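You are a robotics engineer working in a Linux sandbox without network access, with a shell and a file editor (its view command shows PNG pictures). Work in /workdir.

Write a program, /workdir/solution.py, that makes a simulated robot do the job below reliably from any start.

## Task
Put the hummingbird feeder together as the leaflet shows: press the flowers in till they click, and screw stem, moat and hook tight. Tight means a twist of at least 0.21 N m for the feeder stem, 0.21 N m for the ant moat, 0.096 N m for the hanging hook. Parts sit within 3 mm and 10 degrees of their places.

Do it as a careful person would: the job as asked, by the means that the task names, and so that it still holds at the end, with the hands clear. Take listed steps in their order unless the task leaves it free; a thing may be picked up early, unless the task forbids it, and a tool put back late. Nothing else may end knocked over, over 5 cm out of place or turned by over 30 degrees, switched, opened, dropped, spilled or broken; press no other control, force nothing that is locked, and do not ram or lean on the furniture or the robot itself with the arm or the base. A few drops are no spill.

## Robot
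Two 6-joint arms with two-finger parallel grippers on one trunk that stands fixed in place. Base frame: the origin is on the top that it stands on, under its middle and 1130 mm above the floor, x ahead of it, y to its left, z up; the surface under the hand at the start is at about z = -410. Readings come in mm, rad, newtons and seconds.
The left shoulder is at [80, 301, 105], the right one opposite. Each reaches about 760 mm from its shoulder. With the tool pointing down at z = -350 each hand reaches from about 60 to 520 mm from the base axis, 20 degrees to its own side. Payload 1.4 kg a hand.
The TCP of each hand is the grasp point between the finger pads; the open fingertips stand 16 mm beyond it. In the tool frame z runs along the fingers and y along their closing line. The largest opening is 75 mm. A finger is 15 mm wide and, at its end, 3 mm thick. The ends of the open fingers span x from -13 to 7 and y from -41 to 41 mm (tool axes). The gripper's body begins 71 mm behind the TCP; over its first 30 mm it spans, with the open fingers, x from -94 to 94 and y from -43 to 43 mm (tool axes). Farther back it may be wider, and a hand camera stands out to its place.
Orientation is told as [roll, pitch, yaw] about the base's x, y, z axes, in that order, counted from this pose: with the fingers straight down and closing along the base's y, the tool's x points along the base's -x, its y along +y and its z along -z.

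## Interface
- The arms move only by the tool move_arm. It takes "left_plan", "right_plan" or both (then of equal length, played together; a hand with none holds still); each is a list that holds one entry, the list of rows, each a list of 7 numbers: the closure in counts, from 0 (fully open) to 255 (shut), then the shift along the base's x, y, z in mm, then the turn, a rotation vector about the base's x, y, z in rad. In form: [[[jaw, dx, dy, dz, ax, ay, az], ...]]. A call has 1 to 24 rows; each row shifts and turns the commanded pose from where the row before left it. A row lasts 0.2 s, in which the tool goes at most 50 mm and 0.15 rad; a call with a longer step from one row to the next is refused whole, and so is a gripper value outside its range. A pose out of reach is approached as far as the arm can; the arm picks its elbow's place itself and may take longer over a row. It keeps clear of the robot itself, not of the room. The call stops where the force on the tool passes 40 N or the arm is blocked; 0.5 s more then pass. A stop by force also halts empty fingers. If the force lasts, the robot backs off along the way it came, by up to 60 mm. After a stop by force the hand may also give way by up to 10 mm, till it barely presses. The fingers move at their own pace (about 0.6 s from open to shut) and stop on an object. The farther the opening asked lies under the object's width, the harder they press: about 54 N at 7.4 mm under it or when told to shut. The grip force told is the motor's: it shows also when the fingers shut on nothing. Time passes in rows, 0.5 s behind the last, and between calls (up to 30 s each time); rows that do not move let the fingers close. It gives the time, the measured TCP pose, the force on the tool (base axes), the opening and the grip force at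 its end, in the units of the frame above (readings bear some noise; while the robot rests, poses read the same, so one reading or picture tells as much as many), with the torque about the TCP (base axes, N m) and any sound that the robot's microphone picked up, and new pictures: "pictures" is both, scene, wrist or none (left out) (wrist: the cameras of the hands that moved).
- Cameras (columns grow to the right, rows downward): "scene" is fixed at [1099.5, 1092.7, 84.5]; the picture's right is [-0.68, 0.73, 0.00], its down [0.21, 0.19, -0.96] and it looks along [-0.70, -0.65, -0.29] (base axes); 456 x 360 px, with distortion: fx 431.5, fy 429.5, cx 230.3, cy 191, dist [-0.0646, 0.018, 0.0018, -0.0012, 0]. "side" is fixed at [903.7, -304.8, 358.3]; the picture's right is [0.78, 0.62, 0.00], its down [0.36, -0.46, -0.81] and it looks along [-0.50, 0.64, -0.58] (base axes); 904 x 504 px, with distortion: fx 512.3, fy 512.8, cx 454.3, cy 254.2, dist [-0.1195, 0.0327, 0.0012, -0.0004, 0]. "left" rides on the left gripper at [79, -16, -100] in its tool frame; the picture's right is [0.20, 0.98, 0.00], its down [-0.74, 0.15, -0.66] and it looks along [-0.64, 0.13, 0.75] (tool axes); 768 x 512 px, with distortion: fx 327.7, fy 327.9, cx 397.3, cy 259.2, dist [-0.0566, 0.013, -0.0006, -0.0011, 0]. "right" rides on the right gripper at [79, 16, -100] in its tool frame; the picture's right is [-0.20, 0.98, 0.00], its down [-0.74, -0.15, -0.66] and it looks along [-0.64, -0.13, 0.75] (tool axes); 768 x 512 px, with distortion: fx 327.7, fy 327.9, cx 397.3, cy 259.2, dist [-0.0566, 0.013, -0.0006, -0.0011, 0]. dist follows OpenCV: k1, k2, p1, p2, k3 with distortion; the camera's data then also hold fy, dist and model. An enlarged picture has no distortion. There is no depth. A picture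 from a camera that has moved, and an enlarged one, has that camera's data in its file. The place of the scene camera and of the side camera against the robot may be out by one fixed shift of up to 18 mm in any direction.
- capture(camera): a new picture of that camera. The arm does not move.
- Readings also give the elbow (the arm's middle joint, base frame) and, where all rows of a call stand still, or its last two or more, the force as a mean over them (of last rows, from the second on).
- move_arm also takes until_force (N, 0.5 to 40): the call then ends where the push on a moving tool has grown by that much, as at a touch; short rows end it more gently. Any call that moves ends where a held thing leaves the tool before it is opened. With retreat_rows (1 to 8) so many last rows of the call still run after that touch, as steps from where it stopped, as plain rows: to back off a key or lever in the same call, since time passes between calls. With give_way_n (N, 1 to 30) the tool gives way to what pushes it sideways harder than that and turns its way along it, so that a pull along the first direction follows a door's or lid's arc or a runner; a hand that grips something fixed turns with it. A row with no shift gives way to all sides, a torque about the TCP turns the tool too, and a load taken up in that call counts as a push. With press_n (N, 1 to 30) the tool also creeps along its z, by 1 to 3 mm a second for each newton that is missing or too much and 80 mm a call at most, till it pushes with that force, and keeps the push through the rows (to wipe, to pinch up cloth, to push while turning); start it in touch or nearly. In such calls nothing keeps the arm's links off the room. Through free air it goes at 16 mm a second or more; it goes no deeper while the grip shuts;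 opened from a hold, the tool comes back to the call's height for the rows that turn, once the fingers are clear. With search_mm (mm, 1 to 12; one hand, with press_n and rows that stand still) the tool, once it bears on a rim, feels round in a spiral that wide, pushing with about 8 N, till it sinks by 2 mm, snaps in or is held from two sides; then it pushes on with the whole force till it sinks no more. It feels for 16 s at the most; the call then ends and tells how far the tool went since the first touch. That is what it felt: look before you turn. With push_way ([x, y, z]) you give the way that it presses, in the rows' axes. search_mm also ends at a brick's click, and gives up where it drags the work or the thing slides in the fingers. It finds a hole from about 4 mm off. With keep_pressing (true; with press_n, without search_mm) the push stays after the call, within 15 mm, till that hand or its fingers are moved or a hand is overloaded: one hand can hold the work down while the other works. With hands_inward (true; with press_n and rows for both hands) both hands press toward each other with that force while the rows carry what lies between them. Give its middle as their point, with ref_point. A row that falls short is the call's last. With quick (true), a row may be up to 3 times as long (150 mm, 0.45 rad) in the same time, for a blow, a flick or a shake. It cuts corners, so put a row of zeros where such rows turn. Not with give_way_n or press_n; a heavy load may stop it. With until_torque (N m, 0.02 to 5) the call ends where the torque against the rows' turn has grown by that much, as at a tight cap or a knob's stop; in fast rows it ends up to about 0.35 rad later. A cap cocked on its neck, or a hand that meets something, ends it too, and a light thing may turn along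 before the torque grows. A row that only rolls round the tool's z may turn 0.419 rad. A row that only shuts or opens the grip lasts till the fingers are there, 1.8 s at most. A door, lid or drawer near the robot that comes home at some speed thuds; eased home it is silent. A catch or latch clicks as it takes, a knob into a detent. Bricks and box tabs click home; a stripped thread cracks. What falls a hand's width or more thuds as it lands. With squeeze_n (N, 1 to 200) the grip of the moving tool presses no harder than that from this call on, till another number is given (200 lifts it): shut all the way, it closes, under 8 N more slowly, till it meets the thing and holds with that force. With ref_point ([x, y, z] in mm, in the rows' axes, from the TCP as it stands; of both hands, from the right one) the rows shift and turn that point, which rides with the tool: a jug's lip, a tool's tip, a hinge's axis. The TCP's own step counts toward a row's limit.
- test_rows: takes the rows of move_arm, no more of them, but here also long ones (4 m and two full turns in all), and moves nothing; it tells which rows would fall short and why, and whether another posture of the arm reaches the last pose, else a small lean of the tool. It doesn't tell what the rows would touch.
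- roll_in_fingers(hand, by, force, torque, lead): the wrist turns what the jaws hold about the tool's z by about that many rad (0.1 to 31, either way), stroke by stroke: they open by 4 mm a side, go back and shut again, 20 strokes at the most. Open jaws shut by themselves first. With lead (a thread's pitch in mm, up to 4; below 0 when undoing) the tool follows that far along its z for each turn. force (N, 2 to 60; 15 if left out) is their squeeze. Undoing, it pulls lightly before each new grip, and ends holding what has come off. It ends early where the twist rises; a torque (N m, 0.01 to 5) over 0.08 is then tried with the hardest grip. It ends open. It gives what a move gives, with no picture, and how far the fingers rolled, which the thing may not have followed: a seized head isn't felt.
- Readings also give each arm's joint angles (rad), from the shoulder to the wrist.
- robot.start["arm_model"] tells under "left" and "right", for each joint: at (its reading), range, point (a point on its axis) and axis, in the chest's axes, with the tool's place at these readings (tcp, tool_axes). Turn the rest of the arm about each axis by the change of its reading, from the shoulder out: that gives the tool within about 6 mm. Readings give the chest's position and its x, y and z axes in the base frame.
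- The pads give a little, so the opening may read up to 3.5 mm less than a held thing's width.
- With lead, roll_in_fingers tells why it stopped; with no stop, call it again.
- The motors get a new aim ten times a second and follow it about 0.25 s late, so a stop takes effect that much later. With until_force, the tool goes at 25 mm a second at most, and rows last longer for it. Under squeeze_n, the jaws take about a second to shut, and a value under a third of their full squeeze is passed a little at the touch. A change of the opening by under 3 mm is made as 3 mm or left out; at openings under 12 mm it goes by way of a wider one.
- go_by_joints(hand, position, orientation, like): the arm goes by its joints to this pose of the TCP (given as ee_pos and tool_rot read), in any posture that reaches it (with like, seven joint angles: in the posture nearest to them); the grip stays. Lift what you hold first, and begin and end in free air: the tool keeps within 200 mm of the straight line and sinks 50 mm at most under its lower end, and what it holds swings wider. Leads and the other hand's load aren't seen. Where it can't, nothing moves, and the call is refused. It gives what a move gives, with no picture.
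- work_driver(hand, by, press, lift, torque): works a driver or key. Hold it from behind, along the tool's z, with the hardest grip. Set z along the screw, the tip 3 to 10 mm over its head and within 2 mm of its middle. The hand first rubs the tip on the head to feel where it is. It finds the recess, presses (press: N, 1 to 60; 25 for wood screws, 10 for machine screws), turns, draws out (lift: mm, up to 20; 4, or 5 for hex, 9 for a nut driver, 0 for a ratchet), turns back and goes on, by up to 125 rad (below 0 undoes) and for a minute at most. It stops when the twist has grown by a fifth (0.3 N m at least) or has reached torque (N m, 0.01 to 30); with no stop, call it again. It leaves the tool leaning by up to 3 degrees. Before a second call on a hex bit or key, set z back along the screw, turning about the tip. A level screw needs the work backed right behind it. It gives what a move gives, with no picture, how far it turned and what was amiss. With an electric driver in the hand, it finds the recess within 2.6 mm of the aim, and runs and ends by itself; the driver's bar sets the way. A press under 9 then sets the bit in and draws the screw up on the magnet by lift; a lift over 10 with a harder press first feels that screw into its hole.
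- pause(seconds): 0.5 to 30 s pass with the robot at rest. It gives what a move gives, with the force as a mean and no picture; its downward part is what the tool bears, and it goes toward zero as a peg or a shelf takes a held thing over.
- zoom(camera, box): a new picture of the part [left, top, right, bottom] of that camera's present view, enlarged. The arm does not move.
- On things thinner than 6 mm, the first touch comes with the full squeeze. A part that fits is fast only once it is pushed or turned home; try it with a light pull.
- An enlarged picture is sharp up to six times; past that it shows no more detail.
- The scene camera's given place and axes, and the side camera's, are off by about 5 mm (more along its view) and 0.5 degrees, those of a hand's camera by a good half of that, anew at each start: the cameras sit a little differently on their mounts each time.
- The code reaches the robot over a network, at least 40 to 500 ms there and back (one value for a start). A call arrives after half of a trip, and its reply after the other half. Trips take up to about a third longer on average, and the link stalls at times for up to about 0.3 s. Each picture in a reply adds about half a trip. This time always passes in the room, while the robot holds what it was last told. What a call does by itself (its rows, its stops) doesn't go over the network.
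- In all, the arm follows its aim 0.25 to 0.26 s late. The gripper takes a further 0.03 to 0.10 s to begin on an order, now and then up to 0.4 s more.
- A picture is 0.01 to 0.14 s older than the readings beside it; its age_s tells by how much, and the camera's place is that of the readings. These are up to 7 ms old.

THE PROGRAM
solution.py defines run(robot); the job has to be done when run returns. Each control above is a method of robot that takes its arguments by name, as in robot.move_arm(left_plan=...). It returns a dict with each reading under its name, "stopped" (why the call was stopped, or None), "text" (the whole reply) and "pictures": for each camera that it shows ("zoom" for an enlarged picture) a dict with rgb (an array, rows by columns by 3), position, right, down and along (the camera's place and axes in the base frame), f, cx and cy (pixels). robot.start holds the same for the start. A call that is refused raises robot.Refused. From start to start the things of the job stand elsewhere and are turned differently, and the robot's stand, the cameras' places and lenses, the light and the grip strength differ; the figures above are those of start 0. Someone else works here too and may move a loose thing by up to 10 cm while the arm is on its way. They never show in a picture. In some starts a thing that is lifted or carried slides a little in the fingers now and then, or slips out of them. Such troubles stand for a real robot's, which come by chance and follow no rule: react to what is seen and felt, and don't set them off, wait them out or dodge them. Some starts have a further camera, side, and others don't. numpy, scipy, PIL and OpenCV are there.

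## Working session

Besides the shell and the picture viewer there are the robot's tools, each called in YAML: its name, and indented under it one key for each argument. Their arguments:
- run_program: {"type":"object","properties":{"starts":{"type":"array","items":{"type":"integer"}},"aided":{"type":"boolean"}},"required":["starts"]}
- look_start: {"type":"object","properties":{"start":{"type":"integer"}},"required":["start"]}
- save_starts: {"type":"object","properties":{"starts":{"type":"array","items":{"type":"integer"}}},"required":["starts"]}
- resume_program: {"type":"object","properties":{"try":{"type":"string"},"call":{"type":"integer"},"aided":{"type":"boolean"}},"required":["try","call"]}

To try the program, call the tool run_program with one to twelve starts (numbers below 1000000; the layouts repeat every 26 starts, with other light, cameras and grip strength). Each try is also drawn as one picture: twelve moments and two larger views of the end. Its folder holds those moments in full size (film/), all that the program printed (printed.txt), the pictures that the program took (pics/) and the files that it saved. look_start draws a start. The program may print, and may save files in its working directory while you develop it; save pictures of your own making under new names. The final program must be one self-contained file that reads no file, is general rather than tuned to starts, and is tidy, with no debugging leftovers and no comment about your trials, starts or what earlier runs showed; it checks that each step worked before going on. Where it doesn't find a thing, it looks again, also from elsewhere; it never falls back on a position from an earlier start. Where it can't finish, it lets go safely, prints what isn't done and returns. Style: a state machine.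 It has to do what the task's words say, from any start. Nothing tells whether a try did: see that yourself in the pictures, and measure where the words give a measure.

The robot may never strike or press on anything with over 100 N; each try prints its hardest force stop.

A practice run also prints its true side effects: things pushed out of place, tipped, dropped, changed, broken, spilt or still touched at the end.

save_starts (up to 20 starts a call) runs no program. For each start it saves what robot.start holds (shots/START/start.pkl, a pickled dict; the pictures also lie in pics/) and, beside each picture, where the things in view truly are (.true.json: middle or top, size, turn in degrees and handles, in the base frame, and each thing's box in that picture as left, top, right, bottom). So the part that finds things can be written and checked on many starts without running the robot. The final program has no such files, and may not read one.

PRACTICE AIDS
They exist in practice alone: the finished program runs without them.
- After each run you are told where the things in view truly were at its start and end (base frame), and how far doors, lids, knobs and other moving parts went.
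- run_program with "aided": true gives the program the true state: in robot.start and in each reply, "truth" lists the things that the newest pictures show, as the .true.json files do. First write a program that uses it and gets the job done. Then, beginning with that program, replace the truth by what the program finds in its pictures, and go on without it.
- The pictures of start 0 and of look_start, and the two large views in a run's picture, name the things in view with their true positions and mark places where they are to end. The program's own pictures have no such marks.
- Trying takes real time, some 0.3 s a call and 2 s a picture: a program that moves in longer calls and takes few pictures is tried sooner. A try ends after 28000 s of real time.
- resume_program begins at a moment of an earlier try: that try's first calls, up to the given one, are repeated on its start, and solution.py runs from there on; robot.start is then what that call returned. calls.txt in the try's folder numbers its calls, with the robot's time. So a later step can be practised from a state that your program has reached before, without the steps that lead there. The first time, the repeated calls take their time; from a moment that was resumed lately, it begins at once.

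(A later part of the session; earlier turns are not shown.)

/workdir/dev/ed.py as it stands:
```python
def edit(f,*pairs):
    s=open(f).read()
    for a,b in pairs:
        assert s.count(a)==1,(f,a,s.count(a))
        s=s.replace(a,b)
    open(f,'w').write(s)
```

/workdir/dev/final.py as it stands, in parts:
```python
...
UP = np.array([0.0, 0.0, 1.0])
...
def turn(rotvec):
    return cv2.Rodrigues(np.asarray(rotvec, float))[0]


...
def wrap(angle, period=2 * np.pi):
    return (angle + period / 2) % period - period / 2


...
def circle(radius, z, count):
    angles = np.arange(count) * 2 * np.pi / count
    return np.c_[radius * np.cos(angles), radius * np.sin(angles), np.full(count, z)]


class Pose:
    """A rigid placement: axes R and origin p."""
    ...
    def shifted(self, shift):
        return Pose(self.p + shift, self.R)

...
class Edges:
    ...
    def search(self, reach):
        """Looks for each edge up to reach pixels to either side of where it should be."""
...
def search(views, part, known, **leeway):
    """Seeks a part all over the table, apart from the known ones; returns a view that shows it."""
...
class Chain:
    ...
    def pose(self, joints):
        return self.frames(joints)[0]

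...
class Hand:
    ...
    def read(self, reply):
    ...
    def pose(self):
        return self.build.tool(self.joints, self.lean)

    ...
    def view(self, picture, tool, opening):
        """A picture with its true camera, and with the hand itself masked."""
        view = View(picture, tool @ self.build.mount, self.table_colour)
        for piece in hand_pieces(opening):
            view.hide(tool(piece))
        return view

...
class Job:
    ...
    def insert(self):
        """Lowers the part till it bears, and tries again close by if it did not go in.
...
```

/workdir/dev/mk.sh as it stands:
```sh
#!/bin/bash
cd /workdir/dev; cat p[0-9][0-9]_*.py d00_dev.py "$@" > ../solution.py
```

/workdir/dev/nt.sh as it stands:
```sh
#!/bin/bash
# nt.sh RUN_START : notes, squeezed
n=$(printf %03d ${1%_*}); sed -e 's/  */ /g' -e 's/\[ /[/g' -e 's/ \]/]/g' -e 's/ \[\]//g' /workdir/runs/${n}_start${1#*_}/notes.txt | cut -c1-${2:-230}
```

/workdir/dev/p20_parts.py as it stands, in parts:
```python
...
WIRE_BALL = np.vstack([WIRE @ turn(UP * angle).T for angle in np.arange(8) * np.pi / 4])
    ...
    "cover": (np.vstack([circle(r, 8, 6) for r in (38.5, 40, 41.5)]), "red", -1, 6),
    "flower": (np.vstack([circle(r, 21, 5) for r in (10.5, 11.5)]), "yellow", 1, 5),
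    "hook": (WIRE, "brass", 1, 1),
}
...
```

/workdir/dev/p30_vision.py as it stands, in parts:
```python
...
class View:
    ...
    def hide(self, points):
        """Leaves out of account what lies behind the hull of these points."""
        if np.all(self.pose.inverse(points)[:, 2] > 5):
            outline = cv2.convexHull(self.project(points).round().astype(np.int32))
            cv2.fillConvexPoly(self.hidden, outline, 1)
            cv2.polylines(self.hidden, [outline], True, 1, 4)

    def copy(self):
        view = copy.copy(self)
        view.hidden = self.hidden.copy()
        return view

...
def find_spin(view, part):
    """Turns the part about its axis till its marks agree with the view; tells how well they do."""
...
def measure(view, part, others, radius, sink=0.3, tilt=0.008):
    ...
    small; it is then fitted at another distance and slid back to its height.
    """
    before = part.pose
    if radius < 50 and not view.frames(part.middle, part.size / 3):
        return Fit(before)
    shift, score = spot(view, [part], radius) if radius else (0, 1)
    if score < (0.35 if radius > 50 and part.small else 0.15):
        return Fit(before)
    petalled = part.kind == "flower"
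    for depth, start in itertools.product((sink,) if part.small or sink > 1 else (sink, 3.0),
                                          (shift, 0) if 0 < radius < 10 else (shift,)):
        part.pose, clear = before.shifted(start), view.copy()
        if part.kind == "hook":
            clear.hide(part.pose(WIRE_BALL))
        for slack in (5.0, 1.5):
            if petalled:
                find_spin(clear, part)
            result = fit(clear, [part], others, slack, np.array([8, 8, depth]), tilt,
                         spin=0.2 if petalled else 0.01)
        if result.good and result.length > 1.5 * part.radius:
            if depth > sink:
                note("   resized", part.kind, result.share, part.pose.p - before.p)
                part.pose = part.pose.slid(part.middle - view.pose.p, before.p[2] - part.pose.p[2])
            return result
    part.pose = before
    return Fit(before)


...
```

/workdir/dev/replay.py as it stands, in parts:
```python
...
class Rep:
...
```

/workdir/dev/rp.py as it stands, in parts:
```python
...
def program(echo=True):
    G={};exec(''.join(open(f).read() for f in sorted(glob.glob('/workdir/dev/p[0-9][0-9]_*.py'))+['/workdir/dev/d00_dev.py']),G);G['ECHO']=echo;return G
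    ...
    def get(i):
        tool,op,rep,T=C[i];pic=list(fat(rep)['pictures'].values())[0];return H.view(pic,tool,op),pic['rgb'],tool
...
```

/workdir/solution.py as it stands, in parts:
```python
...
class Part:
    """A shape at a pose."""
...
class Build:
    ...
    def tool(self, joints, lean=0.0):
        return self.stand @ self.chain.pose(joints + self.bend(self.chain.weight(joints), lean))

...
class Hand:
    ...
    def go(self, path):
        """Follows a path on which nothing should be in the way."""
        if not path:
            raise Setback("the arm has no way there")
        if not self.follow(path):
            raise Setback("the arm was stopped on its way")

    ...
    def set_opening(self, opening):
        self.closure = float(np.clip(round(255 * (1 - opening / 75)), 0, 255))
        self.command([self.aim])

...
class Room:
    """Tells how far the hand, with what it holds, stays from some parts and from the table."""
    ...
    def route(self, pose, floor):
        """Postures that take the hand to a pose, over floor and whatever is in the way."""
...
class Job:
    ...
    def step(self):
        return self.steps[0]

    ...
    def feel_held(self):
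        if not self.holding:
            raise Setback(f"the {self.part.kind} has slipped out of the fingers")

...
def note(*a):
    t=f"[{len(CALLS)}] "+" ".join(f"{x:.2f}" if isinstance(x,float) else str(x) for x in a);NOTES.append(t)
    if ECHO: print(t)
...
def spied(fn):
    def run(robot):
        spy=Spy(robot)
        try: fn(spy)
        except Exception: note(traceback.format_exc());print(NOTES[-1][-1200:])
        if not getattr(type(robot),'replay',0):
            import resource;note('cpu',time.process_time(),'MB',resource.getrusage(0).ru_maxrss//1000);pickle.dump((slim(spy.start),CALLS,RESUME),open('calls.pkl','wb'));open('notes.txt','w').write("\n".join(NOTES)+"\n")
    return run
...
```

```bash
cd /workdir/dev; ./nt.sh 34_316 130 | awk -F'[][]' '$2>=620 && $2<=650'; echo; ./nt.sh 34_317 130 | awk -F'[][]' '$2>=320 && $2<=350'; echo;  ./nt.sh 33_306 130 | awk -F'[][]' '$2>=315 && $2<=345'
```

```text
[620] lower (0, 0) 101.00 [1.69 0.6 106.53] 
[620] == RELEASE shade
[623] == CHECK shade
[624] feeder 0 False 11 0.70 285 [1.66 1.71 0.] 2.15 
[624] check 0.95 [-0.3 0.19 0.06] [-1.08 0.79] 0.50 
[624] == CHOOSE None
[624] == APPROACH moat
[627] down [2.87 2.57 -0.42] [11. 7. -1. 3. 6. 12.] [-1. 1. -1. -1. -1. -1.]
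[628] look 80 [-0.79 4.1 -0.49] 0.00 yaw 0.00 tilt 30.00 
[629] down [0.52 -0.91 0.3] [9. 12. -12. 12. 6. 11.] [-1. 1. -1. 1. -1. -1.]
[630] look 25 [0.43 -0.71 0.53] -0.00 yaw 0.00 tilt 30.00 
[630] == GRASP moat
[631] down [0.91 -1.33 1.] [9. 12. -12. 11. 7. 11.] [-1. 1. -1. 1. -1. -1.]
[632] down [0.59 -1.73 -0.39] [10. 12. -12. 12. 8. 11.] [-1. 1. -1. 1. -1. -1.]
[633] down [-1.54 -0.05 -1.72] [11. 12. -12. 12. 10. 12.] [-1. 1. -1. 1. -1. -1.]
[634] down [2.75 -3.26 1.75] [12. 12. -12. 12. 10. 12.] [-1. 1. -1. 1. -1. -1.]
[634] SETBACK the hand does not come to its place
[634] == RECOVER moat
[638] == CHOOSE moat
[638] == APPROACH moat
[640] down [-2.94 6.03 -0.51] [12. 12. -12. 12. 9. 11.] [-1. 1. -1. -1. -1. -1.]
[641] look 80 [-0.77 0.44 -0.6] 0.00 yaw 0.00 tilt 30.00 
[642] down [1.52 0.28 0.3] [11. 1. 12. 2. 10. 10.] [-1. 1. -1. 1. -1. -1.]
[643] look 25 [1.15 -0.39 0.52] -0.00 yaw 0.00 tilt 30.00 
[643] == GRASP moat
[644] down [0.57 1.11 0.15] [10. -0. 12. -6. 8. 10.] [-1. 1. -1. 1. -1. -1.]
[645] down [0.3 0.9 -3.15] [8. -2. 12. -10. 7. 9.] [-1. 1. -1. 1. -1. -1.]
[646] down [1.43 -1.69 0.9] [8. 5. 4. -8. 9. 10.] [-1. 1. -1. 1. -1. -1.]
[647] down [2.35 -2.57 2.01] [9. 6. -1. -6. 10. 10.] [-1. 1. -1. 1. -1. -1.]
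[648] at grasp [-0.93 0.45 0.75] 
[650] closed 46.80 

[320] == CHECK flower
[321] feeder 0 False 7 0.76 891 [0.25 -1. 0.] -0.74 
[321] check 0.88 [-0.02 0.08 -0.] [0.26 -0.02] 0.91 
[321] == CHOOSE None
[321] == APPROACH flower
[324] down [2.29 1.08 -0.47] [-1. -3. -1. 7. -0. 4.] [-1. 1. -1. -1. -1. -1.]
[325] look 80 [-1.73 -2.84 -0.08] -29.77 yaw -70.59 tilt 15.00 
[326] down [0.22 -0.51 -1.01] [-0. 1. -10. 12. 0. 4.] [-1. 1. -1. 1. -1. -1.]
[327] SETBACK the flower is not where it was
[327] == RECOVER flower
[331] == CHOOSE flower
[331] == SEEK flower
[350] votes flower 0.67 [461. 499. -388.]
[350] attitude flower 0.8013342 [463.93 499.05 0.2] 3.09 
[350] == CHOOSE flower
[350] == APPROACH flower

[315] == CHECK flower
[316] feeder 0 False 7 0.69 957 [-0.48 -1.51 0.01] -1.36 
[316] check 0.99 [-0.07 0.02 0.] [-0.11 0.64] 0.82 
[316] == CHOOSE None
[316] == APPROACH flower
[319] down [0.68 0.74 -0.76] [1. -4. 4. -0. 1. -2.] [-1. 1. -1. -1. -1. -1.]
[320] look 80 [0.46 0.1 -0.11] 46.37 yaw -65.55 tilt 15.00 
[321] down [-1.69 -1.82 -0.54] [1. -2. 1. 1. 0. -2.] [-1. 1. -1. -0.9 -1. -1.]
[322] SETBACK the flower is not where it was
[322] == RECOVER flower
[326] == CHOOSE flower
[326] == SEEK flower
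[345] votes flower 0.76 [443. 499. -384.]
[345] attitude flower 0.73403454 [446. 504.99 3.63] 3.37 
[345] == CHOOSE flower
[345] == APPROACH flower
```

```bash
cd /workdir/dev; ./nt.sh 34_317 130 | awk -F'[][]' '$2>=350 && $2<=375' | grep -v "\] down"; echo;  ./nt.sh 33_306 130 | awk -F'[][]' '$2>=345 && $2<=366'| grep -v "\] down"; ./nt.sh 34_312 130 | awk -F'[][]' '$2>=312 && $2<=335' | grep -v "\] down"; cat > t50.py <<'EOF'
from rp import *
import sys
ims=[]
for run,calls in (('34_317',(325,327)),('33_306',(320,322))):
    r=Rep(run)
    for c in calls:
        pic=list(fat(r.calls[c-1][2])['pictures'].values())[0];ims.append(pic['rgb'][:400,80:720])
cv2.imwrite('/tmp/a.png',np.vstack([np.hstack(ims[:2]),np.hstack(ims[2:])])[:,:,::-1])
EOF
python3 t50.py
```

```text
[350] votes flower 0.67 [461. 499. -388.]
[350] attitude flower 0.8013342 [463.93 499.05 0.2] 3.09 
[350] == CHOOSE flower
[350] == APPROACH flower
[354] look 80 [-0.24 -0.94 -0.16] 46.72 yaw -44.52 tilt 15.00 
[356] look 25 [-1.43 0.82 0.07] 44.64 yaw -33.74 tilt 20.00 
[356] == GRASP flower
[358] at grasp [1.17 1.46 -0.69] 
[360] closed 23.00 
[362] held 3 0.86 [-0.48 -0.33 -0.01] [-0.27 -0.27] [461.69 494.83 46.7]
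[362] == CARRY flower
[365] held 3 0.87 [0.18 0.05 -0.01] [-0.11 -0.15] [300.66 274.45 83.02]
[365] feeder 0 False 7 0.73 854 [1.93 0.89 -0.] 0.14 
[365] == INSERT flower
[367] lower (0, 5) 40.50 [-1.26 5.21 39.8] 
[368] lower (0, 5) 36.75 [0.99 4.89 39.22] 
[371] held 3 0.87 [0.02 -0.08 -0.01] [-0.26 -0.12] [303.99 277.47 46.75]
[371] feeder 0 False 7 0.71 751 [-1.85 0.33 -0.] 0.08 
[372] feeder 0 True 7 1.00 87 [0.25 0.05 -0.01] 0.04 
[375] lower (0, 0) 36.00 [-0.93 -0.26 35.65] 

[345] votes flower 0.76 [443. 499. -384.]
[345] attitude flower 0.73403454 [446. 504.99 3.63] 3.37 
[345] == CHOOSE flower
[345] == APPROACH flower
[349] look 80 [-0.02 -1.44 -0.08] 47.47 yaw -46.84 tilt 15.00 
[351] look 25 [-1.11 0.24 0.24] 45.36 yaw -34.64 tilt 20.00 
[351] == GRASP flower
[353] at grasp [-0.57 -0.7 -0.01] 
[355] closed 23.30 
[357] held 3 0.91 [-0.27 -0.21 -0.01] [-0.05 -0.11] [446.97 504.96 48.44]
[357] == CARRY flower
[360] held 3 0.70 [0.04 0.21 -0.] [0.42 -0.08] [302.81 319.79 83.13]
[360] feeder 0 False 7 0.64 598 [-2.32 0.26 0.] 0.30 
[360] == INSERT flower
[362] lower (0, 5) 40.50 [-0.72 5.17 40.73] 
[363] lower (0, 5) 36.75 [1.36 5.51 39.5] 
[366] held 3 0.91 [0.04 -0.21 0.] [-0.34 -0.16] [301. 320.41 46.94]
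[366] feeder 0 False 7 0.64 650 [0.03 0.08 -0.] -0.01 
[312] feeder 0 True 4 1.00 144 [-0.32 0.44 0.01] 0.06 
[315] lower (-1.2, 0) 36.00 [0.39 0.22 37.91] 
[316] lower (-1.2, 0) 32.67 [0.34 0.17 37.38] 
[319] held 3 0.91 [0.02 -0.02 -0.] [-0.09 0.06] [363.68 401.23 47.96]
[319] feeder 0 False 4 0.89 618 [0.07 0.93 0.] 0.17 
[320] feeder 0 True 4 0.96 141 [-0.34 0.39 0.01] -0.01 
[323] lower (0, 0) 36.00 [0.7 0.16 36.01] 
[324] lower (0, 0) 32.67 [0.94 0.29 33.3] 
[325] lower (0, 0) 29.33 [1.4 0.45 30.34] 
[326] lower (0, 0) 26.00 [1.26 0.49 29.86] 
[326] == PRESS flower
[328] press 10 6.00 [-0.31 -1.9 29.87] 
[329] press 15 8.60 [-2.1 -2. 29.09] 
[330] press 20 14.10 [-4.6 -3.36 28.75] 
[331] press 25 19.20 [-6.6 -3.96 28.25] 
[332] press 30 23.70 [-8.13 -4.24 27.71] 
[333] ! ['heard: snap']
[333] press 35 32.20 [-8.85 -4.54 26.06] heard: snap
[334] eased -0.40 [-1.99 -1.38 28.7] 
[335] eased 0.20 [-0.69 -1.44 29.06] 
[335] == RELEASE flower
```

View /tmp/a.png

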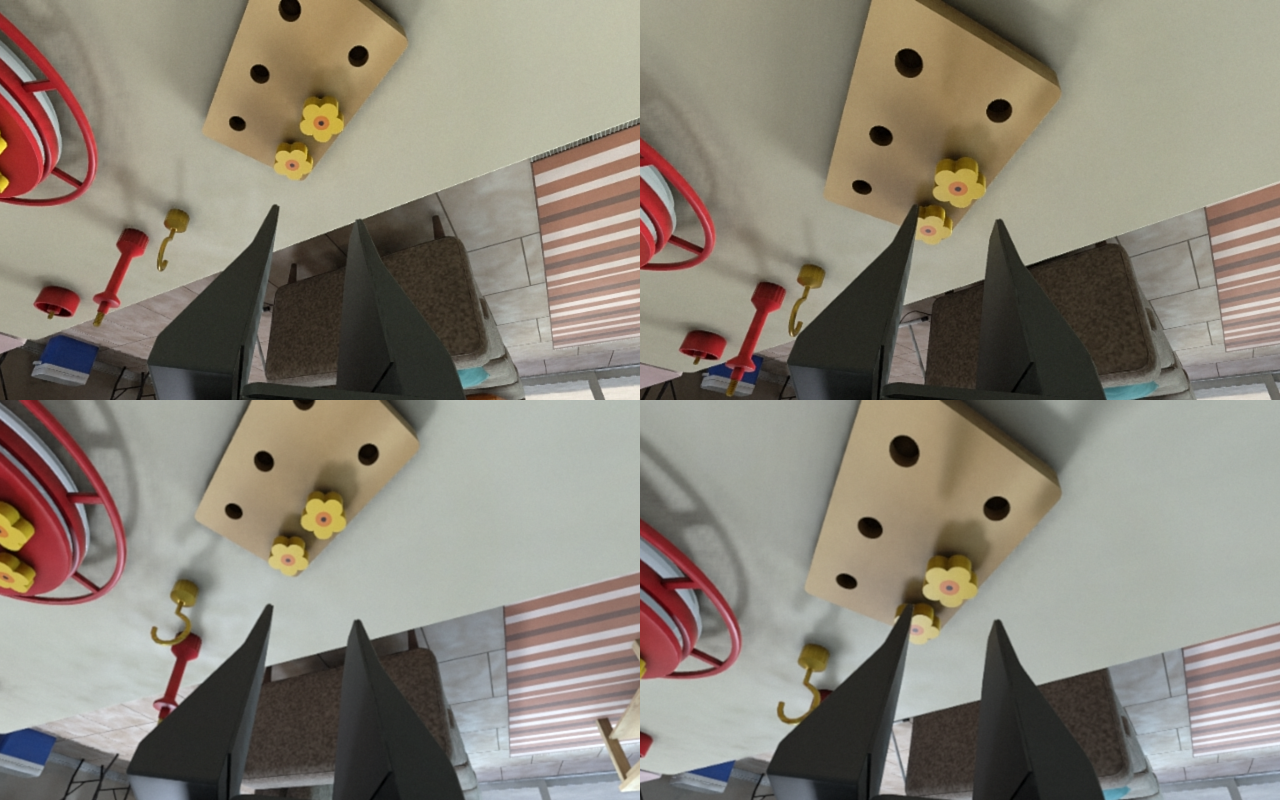

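```bash
cd /workdir/dev; cat replay.py | head -60; cat > t51.py <<'EOF'
from rp import *
import sys
run,at=sys.argv[1],int(sys.argv[2])
G=program(False)
r=Rep(run)
m0,s0,f0=G['measure'],G['spot'],G['fit']
on=lambda: r.i in (at-2,at)
def measure(view,part,*a,**k):
    if on(): print(r.i,'measure',part.kind,part.pose.p.round(1),a[1:])
    return m0(view,part,*a,**k)
def spot(*a,**k):
    res=s0(*a,**k)
    if on(): print('    spot',res)
    if r.i>at: sys.exit()
    return res
def fit(view,parts,*a,**k):
    res=f0(view,parts,*a,**k)
    if on(): print('    fit',round(res.share,2),round(res.length),res.pose.p.round(1),round(np.degrees(res.pose.spin)))
    return res
G['measure'],G['spot'],G['fit']=measure,spot,fit
G['run'](r)
EOF
(timeout 400 python3 t51.py 34_317 327 > /tmp/o1.txt 2>&1 &); timeout 400 python3 t51.py 33_306 322 > /tmp/o2.txt 2>&1; sleep 5; cat /tmp/o1.txt /tmp/o2.txt | cut -c1-150
```

```text
"""python replay.py RUN : runs ../solution.py against the recorded replies"""
from tl import *
import sys
_G={};exec('import cv2,numpy as np\n'+open('/workdir/dev/d00_dev.py').read(),_G);fat=_G['fatten'];load_calls=_G['load_calls']
class End(BaseException): pass
class Rep:
    replay=1
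    class Refused(Exception): pass
    def __init__(s,n,stop=None):
        st,s.calls=load_calls(rundir(n));s.start=fat(st);s.i=0;s.stop=stop
    def __getattr__(s,name):
        def call(**k):
            if s.i>=len(s.calls) or s.i==s.stop: raise End('end')
            n,kk,r=s.calls[s.i];s.i+=1
            if n!=name or kk.get('pictures')!=k.get('pictures'): raise End(f'diverged at {s.i}: {n} vs {name}')
            return fat(r)
        return call
if __name__=='__main__':
    G={};exec(open(sys.argv[2] if len(sys.argv)>2 else '/workdir/solution.py').read(),G);G['ECHO']=True
    try: G['run'](Rep(sys.argv[1]))
    except End as e: print(e)
325 measure flower [ 478.6  469.2 -405.3] (8,)
    spot (array([0., 0., 0.]), np.float64(0.4245538880351685))
    fit 0.71 106 [ 480.9  466.7 -405.3] -29
    fit 0.48 72 [ 482.1  467.  -405.3] 9
    fit 0.71 106 [ 480.9  466.7 -405.3] -29
    fit 0.48 72 [ 482.1  467.  -405.3] 9
325 measure flower [ 466.5  501.7 -405.6] (8,)
    spot (array([-3., -3.,  0.]), np.float64(0.6524652123825053))
    fit 0.89 136 [ 464.7  498.9 -405.6] -28
    fit 0.91 138 [ 464.8  498.9 -405.7] -28
325 measure flower [ 478.6  469.2 -405.3] (115.0,)
    spot (array([0., 0., 0.]), np.float64(0.38455388803516855))
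    fit 0.71 106 [ 480.9  466.7 -405.3] -29
    fit 0.48 72 [ 482.1  467.  -405.3] 9
327 measure flower [ 478.6  469.2 -405.3] (8,)
    spot (array([-3.,  0.,  0.]), np.float64(0.31883324191090295))
    fit 0.69 81 [ 480.1  467.1 -405.3] -30
    fit 0.46 54 [ 480.   467.1 -405.4] -58
    fit 0.69 82 [ 480.1  467.1 -405.3] -30
    fit 0.47 54 [ 480.   467.1 -405.4] -57
327 measure flower [ 464.7  498.9 -405.7] (8,)
    spot (array([0., 0., 0.]), np.float64(0.44059602418555616))
    fit 0.44 66 [ 464.   499.2 -405.7] 10
    fit 0.45 67 [ 464.1  499.3 -405.7] 18
    fit 0.44 66 [ 464.   499.2 -405.7] 10
    fit 0.45 67 [ 464.1  499.3 -405.7] 18
327 measure flower [ 478.6  469.2 -405.3] (115.0,)
    spot (array([-12.,  30.,   0.]), np.float64(0.48267828444573313))
    fit 0.74 111 [ 463.9  499.4 -405.3] -98
    fit 0.45 68 [ 463.7  499.4 -405.3] -64
327 measure flower [ 464.7  498.9 -405.7] (115.0,)
    spot (array([0., 0., 0.]), np.float64(0.44059602418555616))
    fit 0.44 66 [ 464.   499.2 -405.7] 10
    fit 0.45 67 [ 464.1  499.3 -405.7] 18
320 measure flower [ 446.8  503.1 -405.6] (8,)
    spot (array([0., 0., 0.]), np.float64(0.6674119391701744))
    fit 0.84 125 [ 447.2  503.3 -405.7] 44
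    fit 0.84 126 [ 447.2  503.2 -405.7] 44
320 measure flower [ 462.7  470.9 -405.2] (8,)
    spot (array([-6.,  3.,  0.]), np.float64(0.26318442056430846))
    fit 0.74 110 [ 463.1  471.2 -405.2] -26
    fit 0.39 58 [ 464.2  471.9 -405.3] 12
    fit 0.46 68 [ 464.   472.4 -405.3] 19
    fit 0.48 72 [ 464.1  472.3 -405.3] 20
320 measure hook [ 469.2  368.5 -410.8] (8,)
    spot (array([-3.,  3.,  0.]), np.float64(0.64))
    fit 1.0 90 [ 469.6  368.5 -410.7] 69
    fit 1.0 90 [ 469.5  368.6 -410.7] 69
320 measure flower [ 462.7  470.9 -405.2] (115.0,)
    spot (array([ -3., -87.,   0.]), np.float64(0.352738892031012))
    fit 0.18 8 [ 464.4  381.4 -405.2] -28
    fit 0.08 4 [ 465.4  381.  -405.2] -60
322 measure flower [ 447.2  503.2 -405.7] (8,)
    spot (array([-6.,  3.,  0.]), np.float64(0.2727589891211202))
    fit 0.76 113 [ 447.   503.3 -405.7] 45
    fit 0.45 68 [ 446.9  503.3 -405.7] 75
    fit 0.47 70 [ 447.   503.3 -405.8] 73
    fit 0.45 68 [ 446.9  503.4 -405.8] 76
322 measure flower [ 462.7  470.9 -405.2] (8,)
    spot (array([-3.,  3.,  0.]), np.float64(0.29274319642148927))
    fit 0.6 65 [ 462.6  471.  -405.1] -29
    fit 0.28 31 [ 463.3  471.2 -405.1] -63
    fit 0.28 31 [ 463.   471.2 -405.2] 8
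    fit 0.34 39 [ 463.1  471.3 -405.2] 11
322 measure hook [ 469.5  368.6 -410.7] (8,)
    spot (array([ 0., -3.,  0.]), np.float64(0.74))
    fit 0.96 108 [ 469.2  368.2 -410.6] 63
    fit 0.96 108 [ 469.1  368.2 -410.6] 63
322 measure flower [ 447.2  503.2 -405.7] (115.0,)
    spot (array([   9., -114.,    0.]), np.float64(0.3393868913064178))
322 measure flower [ 462.7  470.9 -405.2] (115.0,)
    spot (array([ -6., -78.,   0.]), np.float64(0.33486150681698496))
```

```bash
cd /workdir/dev; cat > t52.py <<'EOF'
import re,glob,sys,collections
import numpy as np
E={'flower':38.5,'stem':62,'moat':149,'hook':178,'ring':34,'guard':50,'cover':44,'shade':127}
N=collections.defaultdict(list);F=collections.defaultdict(list)
for run in sys.argv[1:]:
  for f in sorted(glob.glob('/workdir/runs/%03d_start*/notes.txt'%int(run))):
    L=open(f).read().split('\n');kind=None;P=[]
    for i,l in enumerate(L):
        m=re.search(r'== INSERT (\w+)',l)
        if m: kind=m.group(1)
        if re.search(r'lower \(',l) and not re.search(r'lower \(0, [5-9]',l) and 'lower (' not in L[i+1]:
            P.append([float(x) for x in re.search(r'\) [\d.]+ \[([^\]]*)\]',l).group(1).split()])
        if re.search('== RELEASE',l): N[kind].append(len(P));F[kind]+=[p[2]-E[kind] for p in P[:-1]];P=[]
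for k in N: print(k,np.bincount(N[k])[1:],np.sort(F[k]).round(1))
EOF
python3 t52.py 33 34
```

```text
ring [24] []
guard [24] []
cover [24] []
flower [117  22   4   0   0   0   0   0   0   0   1] [-2.6 -1.7 -1.4 -1.3 -1.3 -1.3 -1.2 -1.1 -1.1 -1.1 -1.1 -1.  -1.  -1.
 -1.  -1.  -0.9 -0.9 -0.9 -0.9 -0.9 -0.8 -0.7 -0.6 -0.5 -0.4 -0.4 -0.3
 -0.1  0.   0.   0.1  0.1  0.2  0.2  0.2  0.2  0.2  0.3  0.3]
stem [23  1] [0.1]
shade [24] []
moat [ 0 23  1] [-4.6 -4.4 -4.2 -4.2 -3.9 -2.9 -2.9 -2.8 -2.7 -2.7 -2.6 -2.6 -2.6 -2.4
 -2.2 -2.1 -2.1 -2.  -2.  -1.9 -1.9 -1.7 -1.7 -1.2  0.1]
hook [24] []
```

```bash
cd /workdir/dev; cat > /tmp/e4.py <<'EOF'
import sys; sys.path.insert(0,'/workdir/dev')
from ed import edit
edit('p30_vision.py',
('''    petalled = part.kind == "flower"
    for depth, start in itertools.product((sink,) if part.small or sink > 1 else (sink, 3.0),
                                          (shift, 0) if 0 < radius < 10 else (shift,)):
        part.pose, clear = before.shifted(start), view.copy()
        if part.kind == "hook":
            clear.hide(part.pose(WIRE_BALL))
        for slack in (5.0, 1.5):
            if petalled:
                find_spin(clear, part)
            result = fit(clear, [part], others, slack, np.array([8, 8, depth]), tilt,
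                         spin=0.2 if petalled else 0.01)
''','''    turns, spin = (np.radians([0, 24, 48]), 0.2) if part.kind == "flower" else ([0], 0.01)
    for depth, start in itertools.product((sink,) if part.small or sink > 1 else (sink, 3.0),
                                          (shift, 0) if 0 < radius < 10 else (shift,)):
        clear, leeway, results = view.copy(), (np.array([8, 8, depth]), tilt, spin), []
        if part.kind == "hook":
            clear.hide(before.shifted(start)(WIRE_BALL))
        for angle in turns:
            part.pose = before.shifted(start) @ Pose(R=turn(UP * angle))
            results.append(fit(clear, [part], others, 5.0, *leeway))
        part.pose = max(results, key=lambda result: result.share).pose
        result = fit(clear, [part], others, 1.5, *leeway)
'''))
edit('p20_parts.py',
('''    "flower": (np.vstack([circle(r, 21, 5) for r in (10.5, 11.5)]), "yellow", 1, 5),
''',''))
EOF
python3 /tmp/e4.py; grep -n "find_spin\|MARKS" p[0-9]*.py; cat > t53.py <<'EOF'
# old code drives; each flower measure is also made by the new code
from rp import *
import sys,time
N=program(False)
G={};exec(''.join(open(f).read() for f in sorted(glob.glob('/workdir/dev/old/v33/p[0-9][0-9]_*.py'))+['/workdir/dev/d00_dev.py']),G)
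r=Rep(sys.argv[1],int(sys.argv[2]) if len(sys.argv)>2 else 440);m0=G['measure'];R=[]
def measure(view,part,*a,**k):
    if part.kind!='flower': return m0(view,part,*a,**k)
    q=copy.copy(part);t=time.time();new=N['measure'](view,q,*a,**k);t1=time.time();old=m0(view,part,*a,**k);t2=time.time()
    T=[t for t in (r.calls[r.i-1][2].get('truth') or []) if t['name']=='flower port']
    ty=min(T,key=lambda t:np.linalg.norm(np.array(t['centre'][:2])-q.pose.p[:2]))['yaw'] if T else np.nan
    R.append((r.i,a[1],old.share,new.share,np.linalg.norm(part.pose.p-q.pose.p),wrap(np.degrees(part.pose.spin)-ty,72),wrap(np.degrees(q.pose.spin)-ty,72),wrap(np.degrees(part.pose.spin-q.pose.spin),72),t1-t,t2-t1));return old
G['measure']=measure
try: G['Job'](r).run()
except End: pass
R=np.array(R);print(sys.argv[1],len(R),'old good',(R[:,2]>0).sum(),'new good',(R[:,3]>0).sum(),'time new/old',R[:,8:].sum(0))
b=(R[:,2]>0)&(R[:,3]>0);print('  mean share',R[b,2:4].mean(0),'shift',np.percentile(R[b,4],[50,90,100]),'spin err old',np.nanpercentile(abs(R[b,5]),[50,90,100]),'new',np.nanpercentile(abs(R[b,6]),[50,90,100]))
for x in R:
    if (x[2]>0)!=(x[3]>0) or (x[2]>0 and (x[4]>0.8 or abs(x[7])>10)): print('    ',x[:8])
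EOF
(for r in 34_317 27_192 32_274; do python3 t53.py $r; done > /tmp/o1.txt 2>&1 &); for r in 33_306 27_199 32_286; do python3 t53.py $r; done > /tmp/o2.txt 2>&1; sleep 15; grep -v "Warn\|return" /tmp/o1.txt /tmp/o2.txt -h | cut -c1-170
```

```text
p20_parts.py:62:MARKS = {
p30_vision.py:122:def find_spin(view, part):
p30_vision.py:124:    points, colour, sign, symmetry = MARKS[part.kind]
p60_survey.py:11:LANDMARKS = ["dish", "ring", "guard", "cover", "shade", "moat", "stem"]
p60_survey.py:79:    parts = [Part(kind, Pose([0, 0, TABLE_Z])) for kind in LANDMARKS]
p80_bench.py:84:            if part.kind in MARKS:
p80_bench.py:85:                find_spin(view, part)
p80_bench.py:162:                    find_spin(view, trial)
p90_job.py:321:                find_spin(hand.look_closer(view, part.middle, 40), part)
34_317 70 old good 54 new good 65 time new/old [7.56 4.16]
  mean share [0.78 0.79] shift [0.02 0.14 3.18] spin err old [nan nan nan] new [nan nan nan]
     [149.     8.     0.     0.69   0.46    nan    nan  -0.31]
     [149.     8.     0.54   0.7    1.92    nan    nan -29.11]
     [149.   115.     0.     0.69   0.46    nan    nan  -0.31]
     [284.     8.     0.51   0.71   0.78    nan    nan -16.77]
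     [284.     8.     0.     0.67   1.79    nan    nan   2.04]
     [284.   115.     0.     0.67   1.79    nan    nan   2.04]
     [286.     8.     0.68   0.72   3.18    nan    nan  18.46]
     [286.     8.     0.     0.68   2.26    nan    nan   4.2 ]
     [325.     8.     0.     0.72   3.37    nan    nan -14.06]
     [325.   115.     0.     0.72   3.37    nan    nan -14.06]
     [327.     8.     0.     0.69   2.64    nan    nan -11.5 ]
     [327.     8.     0.     0.77   0.65    nan    nan  -2.3 ]
     [327.   115.     0.     0.75  33.67    nan    nan -14.66]
     [327.   115.     0.     0.75   0.65    nan    nan  -2.33]
27_192 6 old good 6 new good 6 time new/old [0.86 0.63]
  mean share [0.69 0.7 ] shift [0.04 0.15 0.25] spin err old [0.69 2.45 2.9 ] new [0.42 1.5  2.41]
32_274 50 old good 47 new good 46 time new/old [5.37 2.75]
  mean share [0.8  0.81] shift [0.02 0.07 0.31] spin err old [ 0.63  1.66 22.25] new [0.41 1.44 5.08]
     [ 46.     0.     0.53   0.     1.65   5.36 -31.   -35.64]
     [283.     8.     0.55   0.77   0.31 -22.25   0.33 -22.59]
33_306 71 old good 61 new good 65 time new/old [7.22 3.85]
  mean share [0.79 0.79] shift [0.02 0.08 0.81] spin err old [nan nan nan] new [nan nan nan]
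     [151.     8.     0.54   0.66   0.81    nan    nan  21.5 ]
     [280.     8.     0.     0.69   0.25    nan    nan   1.79]
     [320.     8.     0.     0.75   0.48    nan    nan  -0.77]
     [322.     8.     0.     0.76   0.29    nan    nan   1.36]
     [322.     8.     0.     0.59   0.32    nan    nan   2.23]
27_199 7 old good 6 new good 6 time new/old [0.97 0.69]
  mean share [0.75 0.75] shift [0.01 0.06 0.1 ] spin err old [0.45 0.95 1.23] new [0.53 0.76 0.87]
32_286 72 old good 59 new good 59 time new/old [7.55 3.91]
  mean share [0.84 0.84] shift [0.01 0.06 0.21] spin err old [0.49 1.65 3.07] new [0.56 1.95 3.44]
```

```bash
cd /workdir/dev; cat dx.py; echo ------; cat dy.py; echo -----; cat fin.py; cat p35_tumbled.py
```

```text
class Tester(Job):
    def __init__(s,robot):
        super().__init__(robot)
        s.rng=np.random.default_rng(int(robot.start['right_ee_pos'][0]*10)+int(abs(robot.start['left_ee_pos'][1])*10))
        s.shove=0
        s.drops={int(s.rng.choice([10,9,7,5,4,4,2,1,1,3]))}
    def choose(s):
        if s.steps and len(s.steps)==s.shove:
            s.shove=None;b=s.bench;way=np.array([(250 if len(s.steps)==13 else 268)-b.feeder[0].pose.p[0],0,0]);b.way_out=lambda:way
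            note('SHOVE',len(s.steps))
            try: s.make_room()
            finally: del b.way_out
        return super().choose()
    def carry(s):
        hand=s.hand
        if len(s.steps) in s.drops:
            s.drops.remove(len(s.steps));more=s.rng.choice([0,0,30,60])
            if more: hand.lift(more)
            note('DROP',s.step.kind,more)
            hand.set_opening(s.grip.opening);hand.set_opening(0);s.feel_held()
        return super().carry()
TIME_LIMIT=3300
run=spied(lambda robot:(Tester if 'truth' in robot.start else Job)(robot).run())
------
class Tester(Job):
    def __init__(s,robot):
        super().__init__(robot)
        s.rng=np.random.default_rng(int(robot.start['right_ee_pos'][0]*10)+int(abs(robot.start['left_ee_pos'][1])*10))
        T={t['name'].split()[-1]:np.array(t['centre'][:2]) for t in robot.start['truth']}
        close='hook' in T and 'dish' in T and np.linalg.norm(T['hook']-T['dish'])<115
        s.drops=set() if close else {int(s.rng.choice([1,1,1,1,2,2,4,4]))}
    def insert(s):
        hand=s.hand
        if len(s.steps) in s.drops:
            s.drops.remove(len(s.steps));a=s.rng.uniform(0,6.28);r={1:50,2:55,4:70}[len(s.steps)]
            note('DROP',s.step.kind,a)
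            hand.move(hand.pose.shifted([r*np.cos(a),r*np.sin(a),0]));hand.move(hand.pose.shifted(-UP*25))
            hand.set_opening(s.grip.opening);hand.set_opening(0);s.feel_held()
        return super().insert()
TIME_LIMIT=3300
run=spied(lambda robot:(Tester if 'truth' in robot.start else Job)(robot).run())
-----
"""builds the final program (no notes) as final.py and lints it"""
import glob,re,ast,collections
src=''.join(open(f).read() for f in sorted(glob.glob('/workdir/dev/p[0-9][0-9]_*.py')))
src=re.sub(r'(?m)^ *note\(.*\)\n','',src)
src=re.sub(r'\n+(# -{20,} )',r'\n\n\n\1',src).replace('\n\n\n    # ---','\n\n    # ---')
assert 'note(' not in src and 'truth' not in src
open('/workdir/dev/final.py','w').write(src)
tree=ast.parse(src)
loads=collections.Counter([n.id for n in ast.walk(tree) if isinstance(n,ast.Name) and isinstance(n.ctx,ast.Load)]+[n.attr for n in ast.walk(tree) if isinstance(n,ast.Attribute) and isinstance(n.ctx,ast.Load)])
states=re.search(r'State = enum.Enum\("State", (.*?)\)',src,re.S)[1].lower()
for n in ast.walk(tree):
    if isinstance(n,(ast.FunctionDef,ast.ClassDef)) and not loads[n.name] and not n.name.startswith('__') and n.name not in states and n.name!='run': print('unused def',n.name)
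    if isinstance(n,ast.Attribute) and isinstance(n.ctx,ast.Store) and not loads[n.attr]: print('unused attr',n.attr)
    if isinstance(n,ast.alias) and not loads[(n.asname or n.name)]: print('unused import',n.name)
    if isinstance(n,ast.FunctionDef):
        L={m.id for m in ast.walk(n) if isinstance(m,ast.Name) and isinstance(m.ctx,ast.Load)}
        S={m.id for m in ast.walk(n) if isinstance(m,ast.Name) and isinstance(m.ctx,ast.Store)}|{a.arg for a in n.args.args}
        for v in S-L-{'_','self'}: print('unused local',n.name,v)
for n in tree.body:
    if isinstance(n,ast.Assign):
        for m in ast.walk(n.targets[0]):
            if isinstance(m,ast.Name) and not loads[m.id]: print('unused global',m.id)
for i,l in enumerate(src.split('\n'),1):
    if len(l)>100: print('long',i,len(l),l.strip()[:60])
print(src.count('\n'),'lines')

# ---------------------------------------------------------------- finding what has fallen

# The colour of each part, the others that it may show, and that of a mark on one of its ends.
TINTS = {
    "ring": ("red", "", ""), "guard": ("white", "clear", ""), "cover": ("red", "", ""),
    "flower": ("yellow brass", "orange", "orange"), "stem": ("red", "brass yellow", "brass yellow"),
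    "shade": ("green", "", ""), "moat": ("red", "brass yellow", "brass yellow"),
    "hook": ("brass yellow", "wood", ""),
}


def unexplained(view, known, *tints):
    """For each set of colours, a map of the view: 1 where it shows one of them that no known
    part accounts for, below 0 where it shows another, 0 where it cannot tell."""
    grid = np.moveaxis(np.mgrid[1:view.size[1]:3, 1:view.size[0]:3][::-1], 0, -1)
    reach, colour, _ = first_hit(known, view.pose.p, view.rays(grid))

    def widened(flags):
        coarse = np.uint8(flags.reshape(grid.shape[:2]))
        return cv2.dilate(cv2.resize(coarse, view.size), np.ones((5, 5)))

    for names in tints:
        own = np.isin(COLOUR_NAMES, names.split())
        level = np.where(own[view.nearest], 1 - widened(own[colour]),
                         0.4 * widened(reach < np.inf) - 0.6)
        yield np.float32(level * (view.hidden == 0))


def blurred_at(image, view, points, blur):
    smooth = cv2.GaussianBlur(image, (0, 0), blur)
    return cv2.remap(smooth, view.project(points).astype(np.float32), None, cv2.INTER_LINEAR)


def stray_colour(views, part, known, top):
    """The point below top at which the views agree on seeing the part's colour; None if nowhere."""
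    (x0, y0), (x1, y1) = TABLE
    points = np.moveaxis(np.mgrid[x0:x1:3, y0:y1:3, TABLE_Z + 6:top:4], 0, -1)
    points = points.reshape(len(points), -1, 3)
    votes, voters = 0, 1
    for view in views:
        level, = unexplained(view, known, TINTS[part.kind][0])
        blur = 0.55 * part.size * view.focal[0] / (view.pose.p[2] - TABLE_Z)
        votes += np.sqrt(blurred_at(np.maximum(0, level), view, points, blur))
        votes += 0.3 * blurred_at(np.minimum(0, level), view, points, blur)
        voters += view.shows(view.project(points))
    votes = votes / voters - np.linalg.norm((points - part.pose.p) * [1, 1, 3], axis=-1) / 6000
    note("   votes", part.kind, votes.max(), points.reshape(-1, 3)[votes.argmax()])
    return points.reshape(-1, 3)[votes.argmax()] if votes.max() > 0.04 else None


class Screen:
    """What a view shows round a point, laid out for matching with drawings of a part."""

    HALF, PLAY = 32, 22                    # half the drawing's width, and how far it may shift

    def __init__(self, view, known, tints, centre, pitch):
        self.eye, self.pitch = view.pose.p, pitch
        self.marked = np.isin(COLOUR_NAMES, tints[2].split())
        span = np.arange(-self.HALF - self.PLAY, self.HALF + self.PLAY + 1) * pitch
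        across = turn_onto(UP, unit(centre - self.eye))[:, :2]
        points = centre + np.dstack(np.meshgrid(span, span)) @ across.T
        self.rays = unit(points - self.eye)
        body, mark, colour = (
            blurred_at(image, view, points, 0.3 * pitch * view.scale(centre))
            for image in (*unexplained(view, known, " ".join(tints), tints[2]), view.colour))
        slope = np.sqrt(np.square(np.gradient(np.log(colour + 0.08), axis=(0, 1))).sum((0, 3)))
        crease = (np.minimum(1, slope / 0.12) - 0.4) * cv2.dilate(np.abs(body), np.ones((5, 5)))
        self.evidence = np.float32(np.dstack([body, 6 * (mark + 0.3), crease]))

    def match(self, part):
        """How well outline, mark and creases agree at the best shift; also the ray to that place,
        and how much of the part has its colour there."""
        drawn = self.rays[self.PLAY:-self.PLAY, self.PLAY:-self.PLAY]
        reach, colour, _ = first_hit([part], self.eye, drawn.reshape(-1, 3))
        depth = np.minimum(reach, 1e4).reshape(drawn.shape[:2])
        creases = cv2.Laplacian(depth, -1) > 0.7 * self.pitch
        layers = [depth < 1e4, self.marked[colour].reshape(depth.shape),
                  2500 * creases / creases.sum()]
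        response = cv2.matchTemplate(self.evidence, np.float32(np.dstack(layers)), cv2.TM_CCORR)
        row, column = np.unravel_index(response.argmax(), response.shape)
        body = self.evidence[row:row + len(depth), column:column + len(depth), 0][layers[0]]
        return response.max(), self.rays[row + self.HALF, column + self.HALF], body.mean()


def see_tumbled(view, part, others):
    """Measures anew a part that does not stand upright; tells whether it is still there."""
    before = part.pose
    if not fit(view, [part], others, 4, 2.0, 0.04, 0.05).good:
        part.pose = before
    note("   tumbled", before.step_to(part.pose)[:3], spot(view, [part], 6)[1])
    return spot(view, [part], 6)[1] > 0.2


def find_attitude(views, part, known, centre):
    """Tries the part turned every way about a centre; tells whether some pose suits the views."""
    model = Part("whole hook" if part.kind == "hook" else part.kind, part.pose)
    screens = [Screen(view, known, TINTS[part.kind], centre, model.size / 30)
               for view in views if view.frames(centre, 0)]

    def rate(R):
        model.pose = Pose(centre, R) @ Pose(-UP * model.height / 2)
        gains, rays, shares = zip(*(screen.match(model) for screen in screens))
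        across = np.eye(3) - np.einsum("ni,nj->nij", rays, rays)
        pull = np.einsum("nij,nj->i", across, [screen.eye - centre for screen in screens])
        model.pose = model.pose.shifted(np.linalg.solve(across.sum(0) + 0.01 * np.eye(3), pull))
        gap = model.lowest - TABLE_Z
        return (sum(gains) * (1 - 0.02 * max(0, -2 - gap)), np.mean(shares),
                model.pose.shifted(-UP * gap if gap < 3 else 0))

    if len(screens) < 2:
        return False
    random = np.random.default_rng(0)
    trials = [rate(R) for R in Rotation.random(600, random).as_matrix()]
    for count, steps, stride in ((14, 25, 0.25), (3, 50, 0.12)):
        trials = sorted(trials, key=lambda trial: -trial[0])[:count]
        for index in list(range(count)) * steps:
            R = turn(random.normal(size=3) * stride * random.random()) @ trials[index][2].R
            trials[index] = max(trials[index], rate(R), key=lambda trial: trial[0])
    _, share, pose = max(trials, key=lambda trial: trial[0])
    note("   attitude", part.kind, share, pose.p - UP * TABLE_Z, np.degrees(np.arccos(pose.axis[2])), truth(Part(part.kind, pose)))
    if share > 0.35:
        part.pose = pose
    return share > 0.35
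```

```bash
cd /workdir/dev; mkdir -p old/v35; cp p[0-9][0-9]_*.py old/v35/; cat > dz.py <<'EOF'
class Opener:
    def __init__(s,robot,k): s.robot,s.k=robot,k
    def move_arm(s,left_plan,**o):
        rows=[[r[0] if i<s.k else 60.0,*r[1:]] for i,r in enumerate(left_plan[0])];s.k-=len(rows)
        return s.robot.move_arm(left_plan=[rows],**o)
class Tester(Job):
    def __init__(s,robot):
        super().__init__(robot)
        s.rng=np.random.default_rng(int(robot.start['right_ee_pos'][0]*10)+int(abs(robot.start['left_ee_pos'][1])*10))
        s.drops={int(s.rng.integers(5,11)),int(s.rng.choice([13,12,11,4,4,3,2,2,1,1]))}
    def travel(s,pose):
        hand=s.hand
        if s.seat and len(s.steps) in s.drops:
            s.drops.remove(len(s.steps))
            path=Room(hand,s.bench.obstacles,hand.opening,Part(s.part.kind,s.seat)).route(pose.shifted(UP*9),s.bench.floor)
            far=[i for i,j in enumerate(path) if np.linalg.norm((hand.build.tool(j).p-pose.p)[:2])>130]
            k=int(s.rng.integers(0,max(far+[3])-1))
            note('DROP',s.step.kind,k,len(path))
            robot=hand.robot;hand.robot=Opener(robot,k)
            try: hand.go(path[:k+2])
            finally: hand.robot=robot
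            hand.set_opening(0);s.feel_held()
        return super().travel(pose)
TIME_LIMIT=3300
run=spied(lambda robot:(Tester if 'truth' in robot.start else Job)(robot).run())
EOF
./mk.sh dz.py; python3 fin.py; python3 -c "
import ast;ast.parse(open('/workdir/solution.py').read());print('ok')"; cat > t54.py <<'EOF'
# dry check of the driver's drop on recorded replies
from rp import *
G={};exec(open('/workdir/solution.py').read(),G)
r=Rep('34_313',70);J=G['Tester'](r);J.drops={13}
try: J.run()
except End as e: print(e)
print('\n'.join(G['NOTES'][-8:]))
EOF
python3 t54.py | cut -c1-150
```

```text
2157 lines
ok
diverged at 65: capture vs move_arm
[0]   down [-1.39  0.64  0.14] [-0.  2. -6.  6.  0.  0.] [-1.   1.  -1.  -0.5 -1.  -1. ]
[0]   down [ 0.97 -1.19  0.43] [ 0.  2. -4.  6.  1.  1.] [-1.   1.  -1.  -0.5 -1.  -1. ]
[0]   down [-1.01 -0.3   0.07] [ 1.  2. -6.  8.  2.  3.] [-1.   1.  -1.  -0.5 -1.  -1. ]
[0] at grasp [ 1.44 -1.19  0.34] 
[0] closed 3.10 
[0]    held 3 0.86 [-3.61  2.72  0.  ] [-0.33 -0.03]  [306.56  79.87  43.8 ]
[0] == CARRY ring
[0] DROP ring 6 17
```

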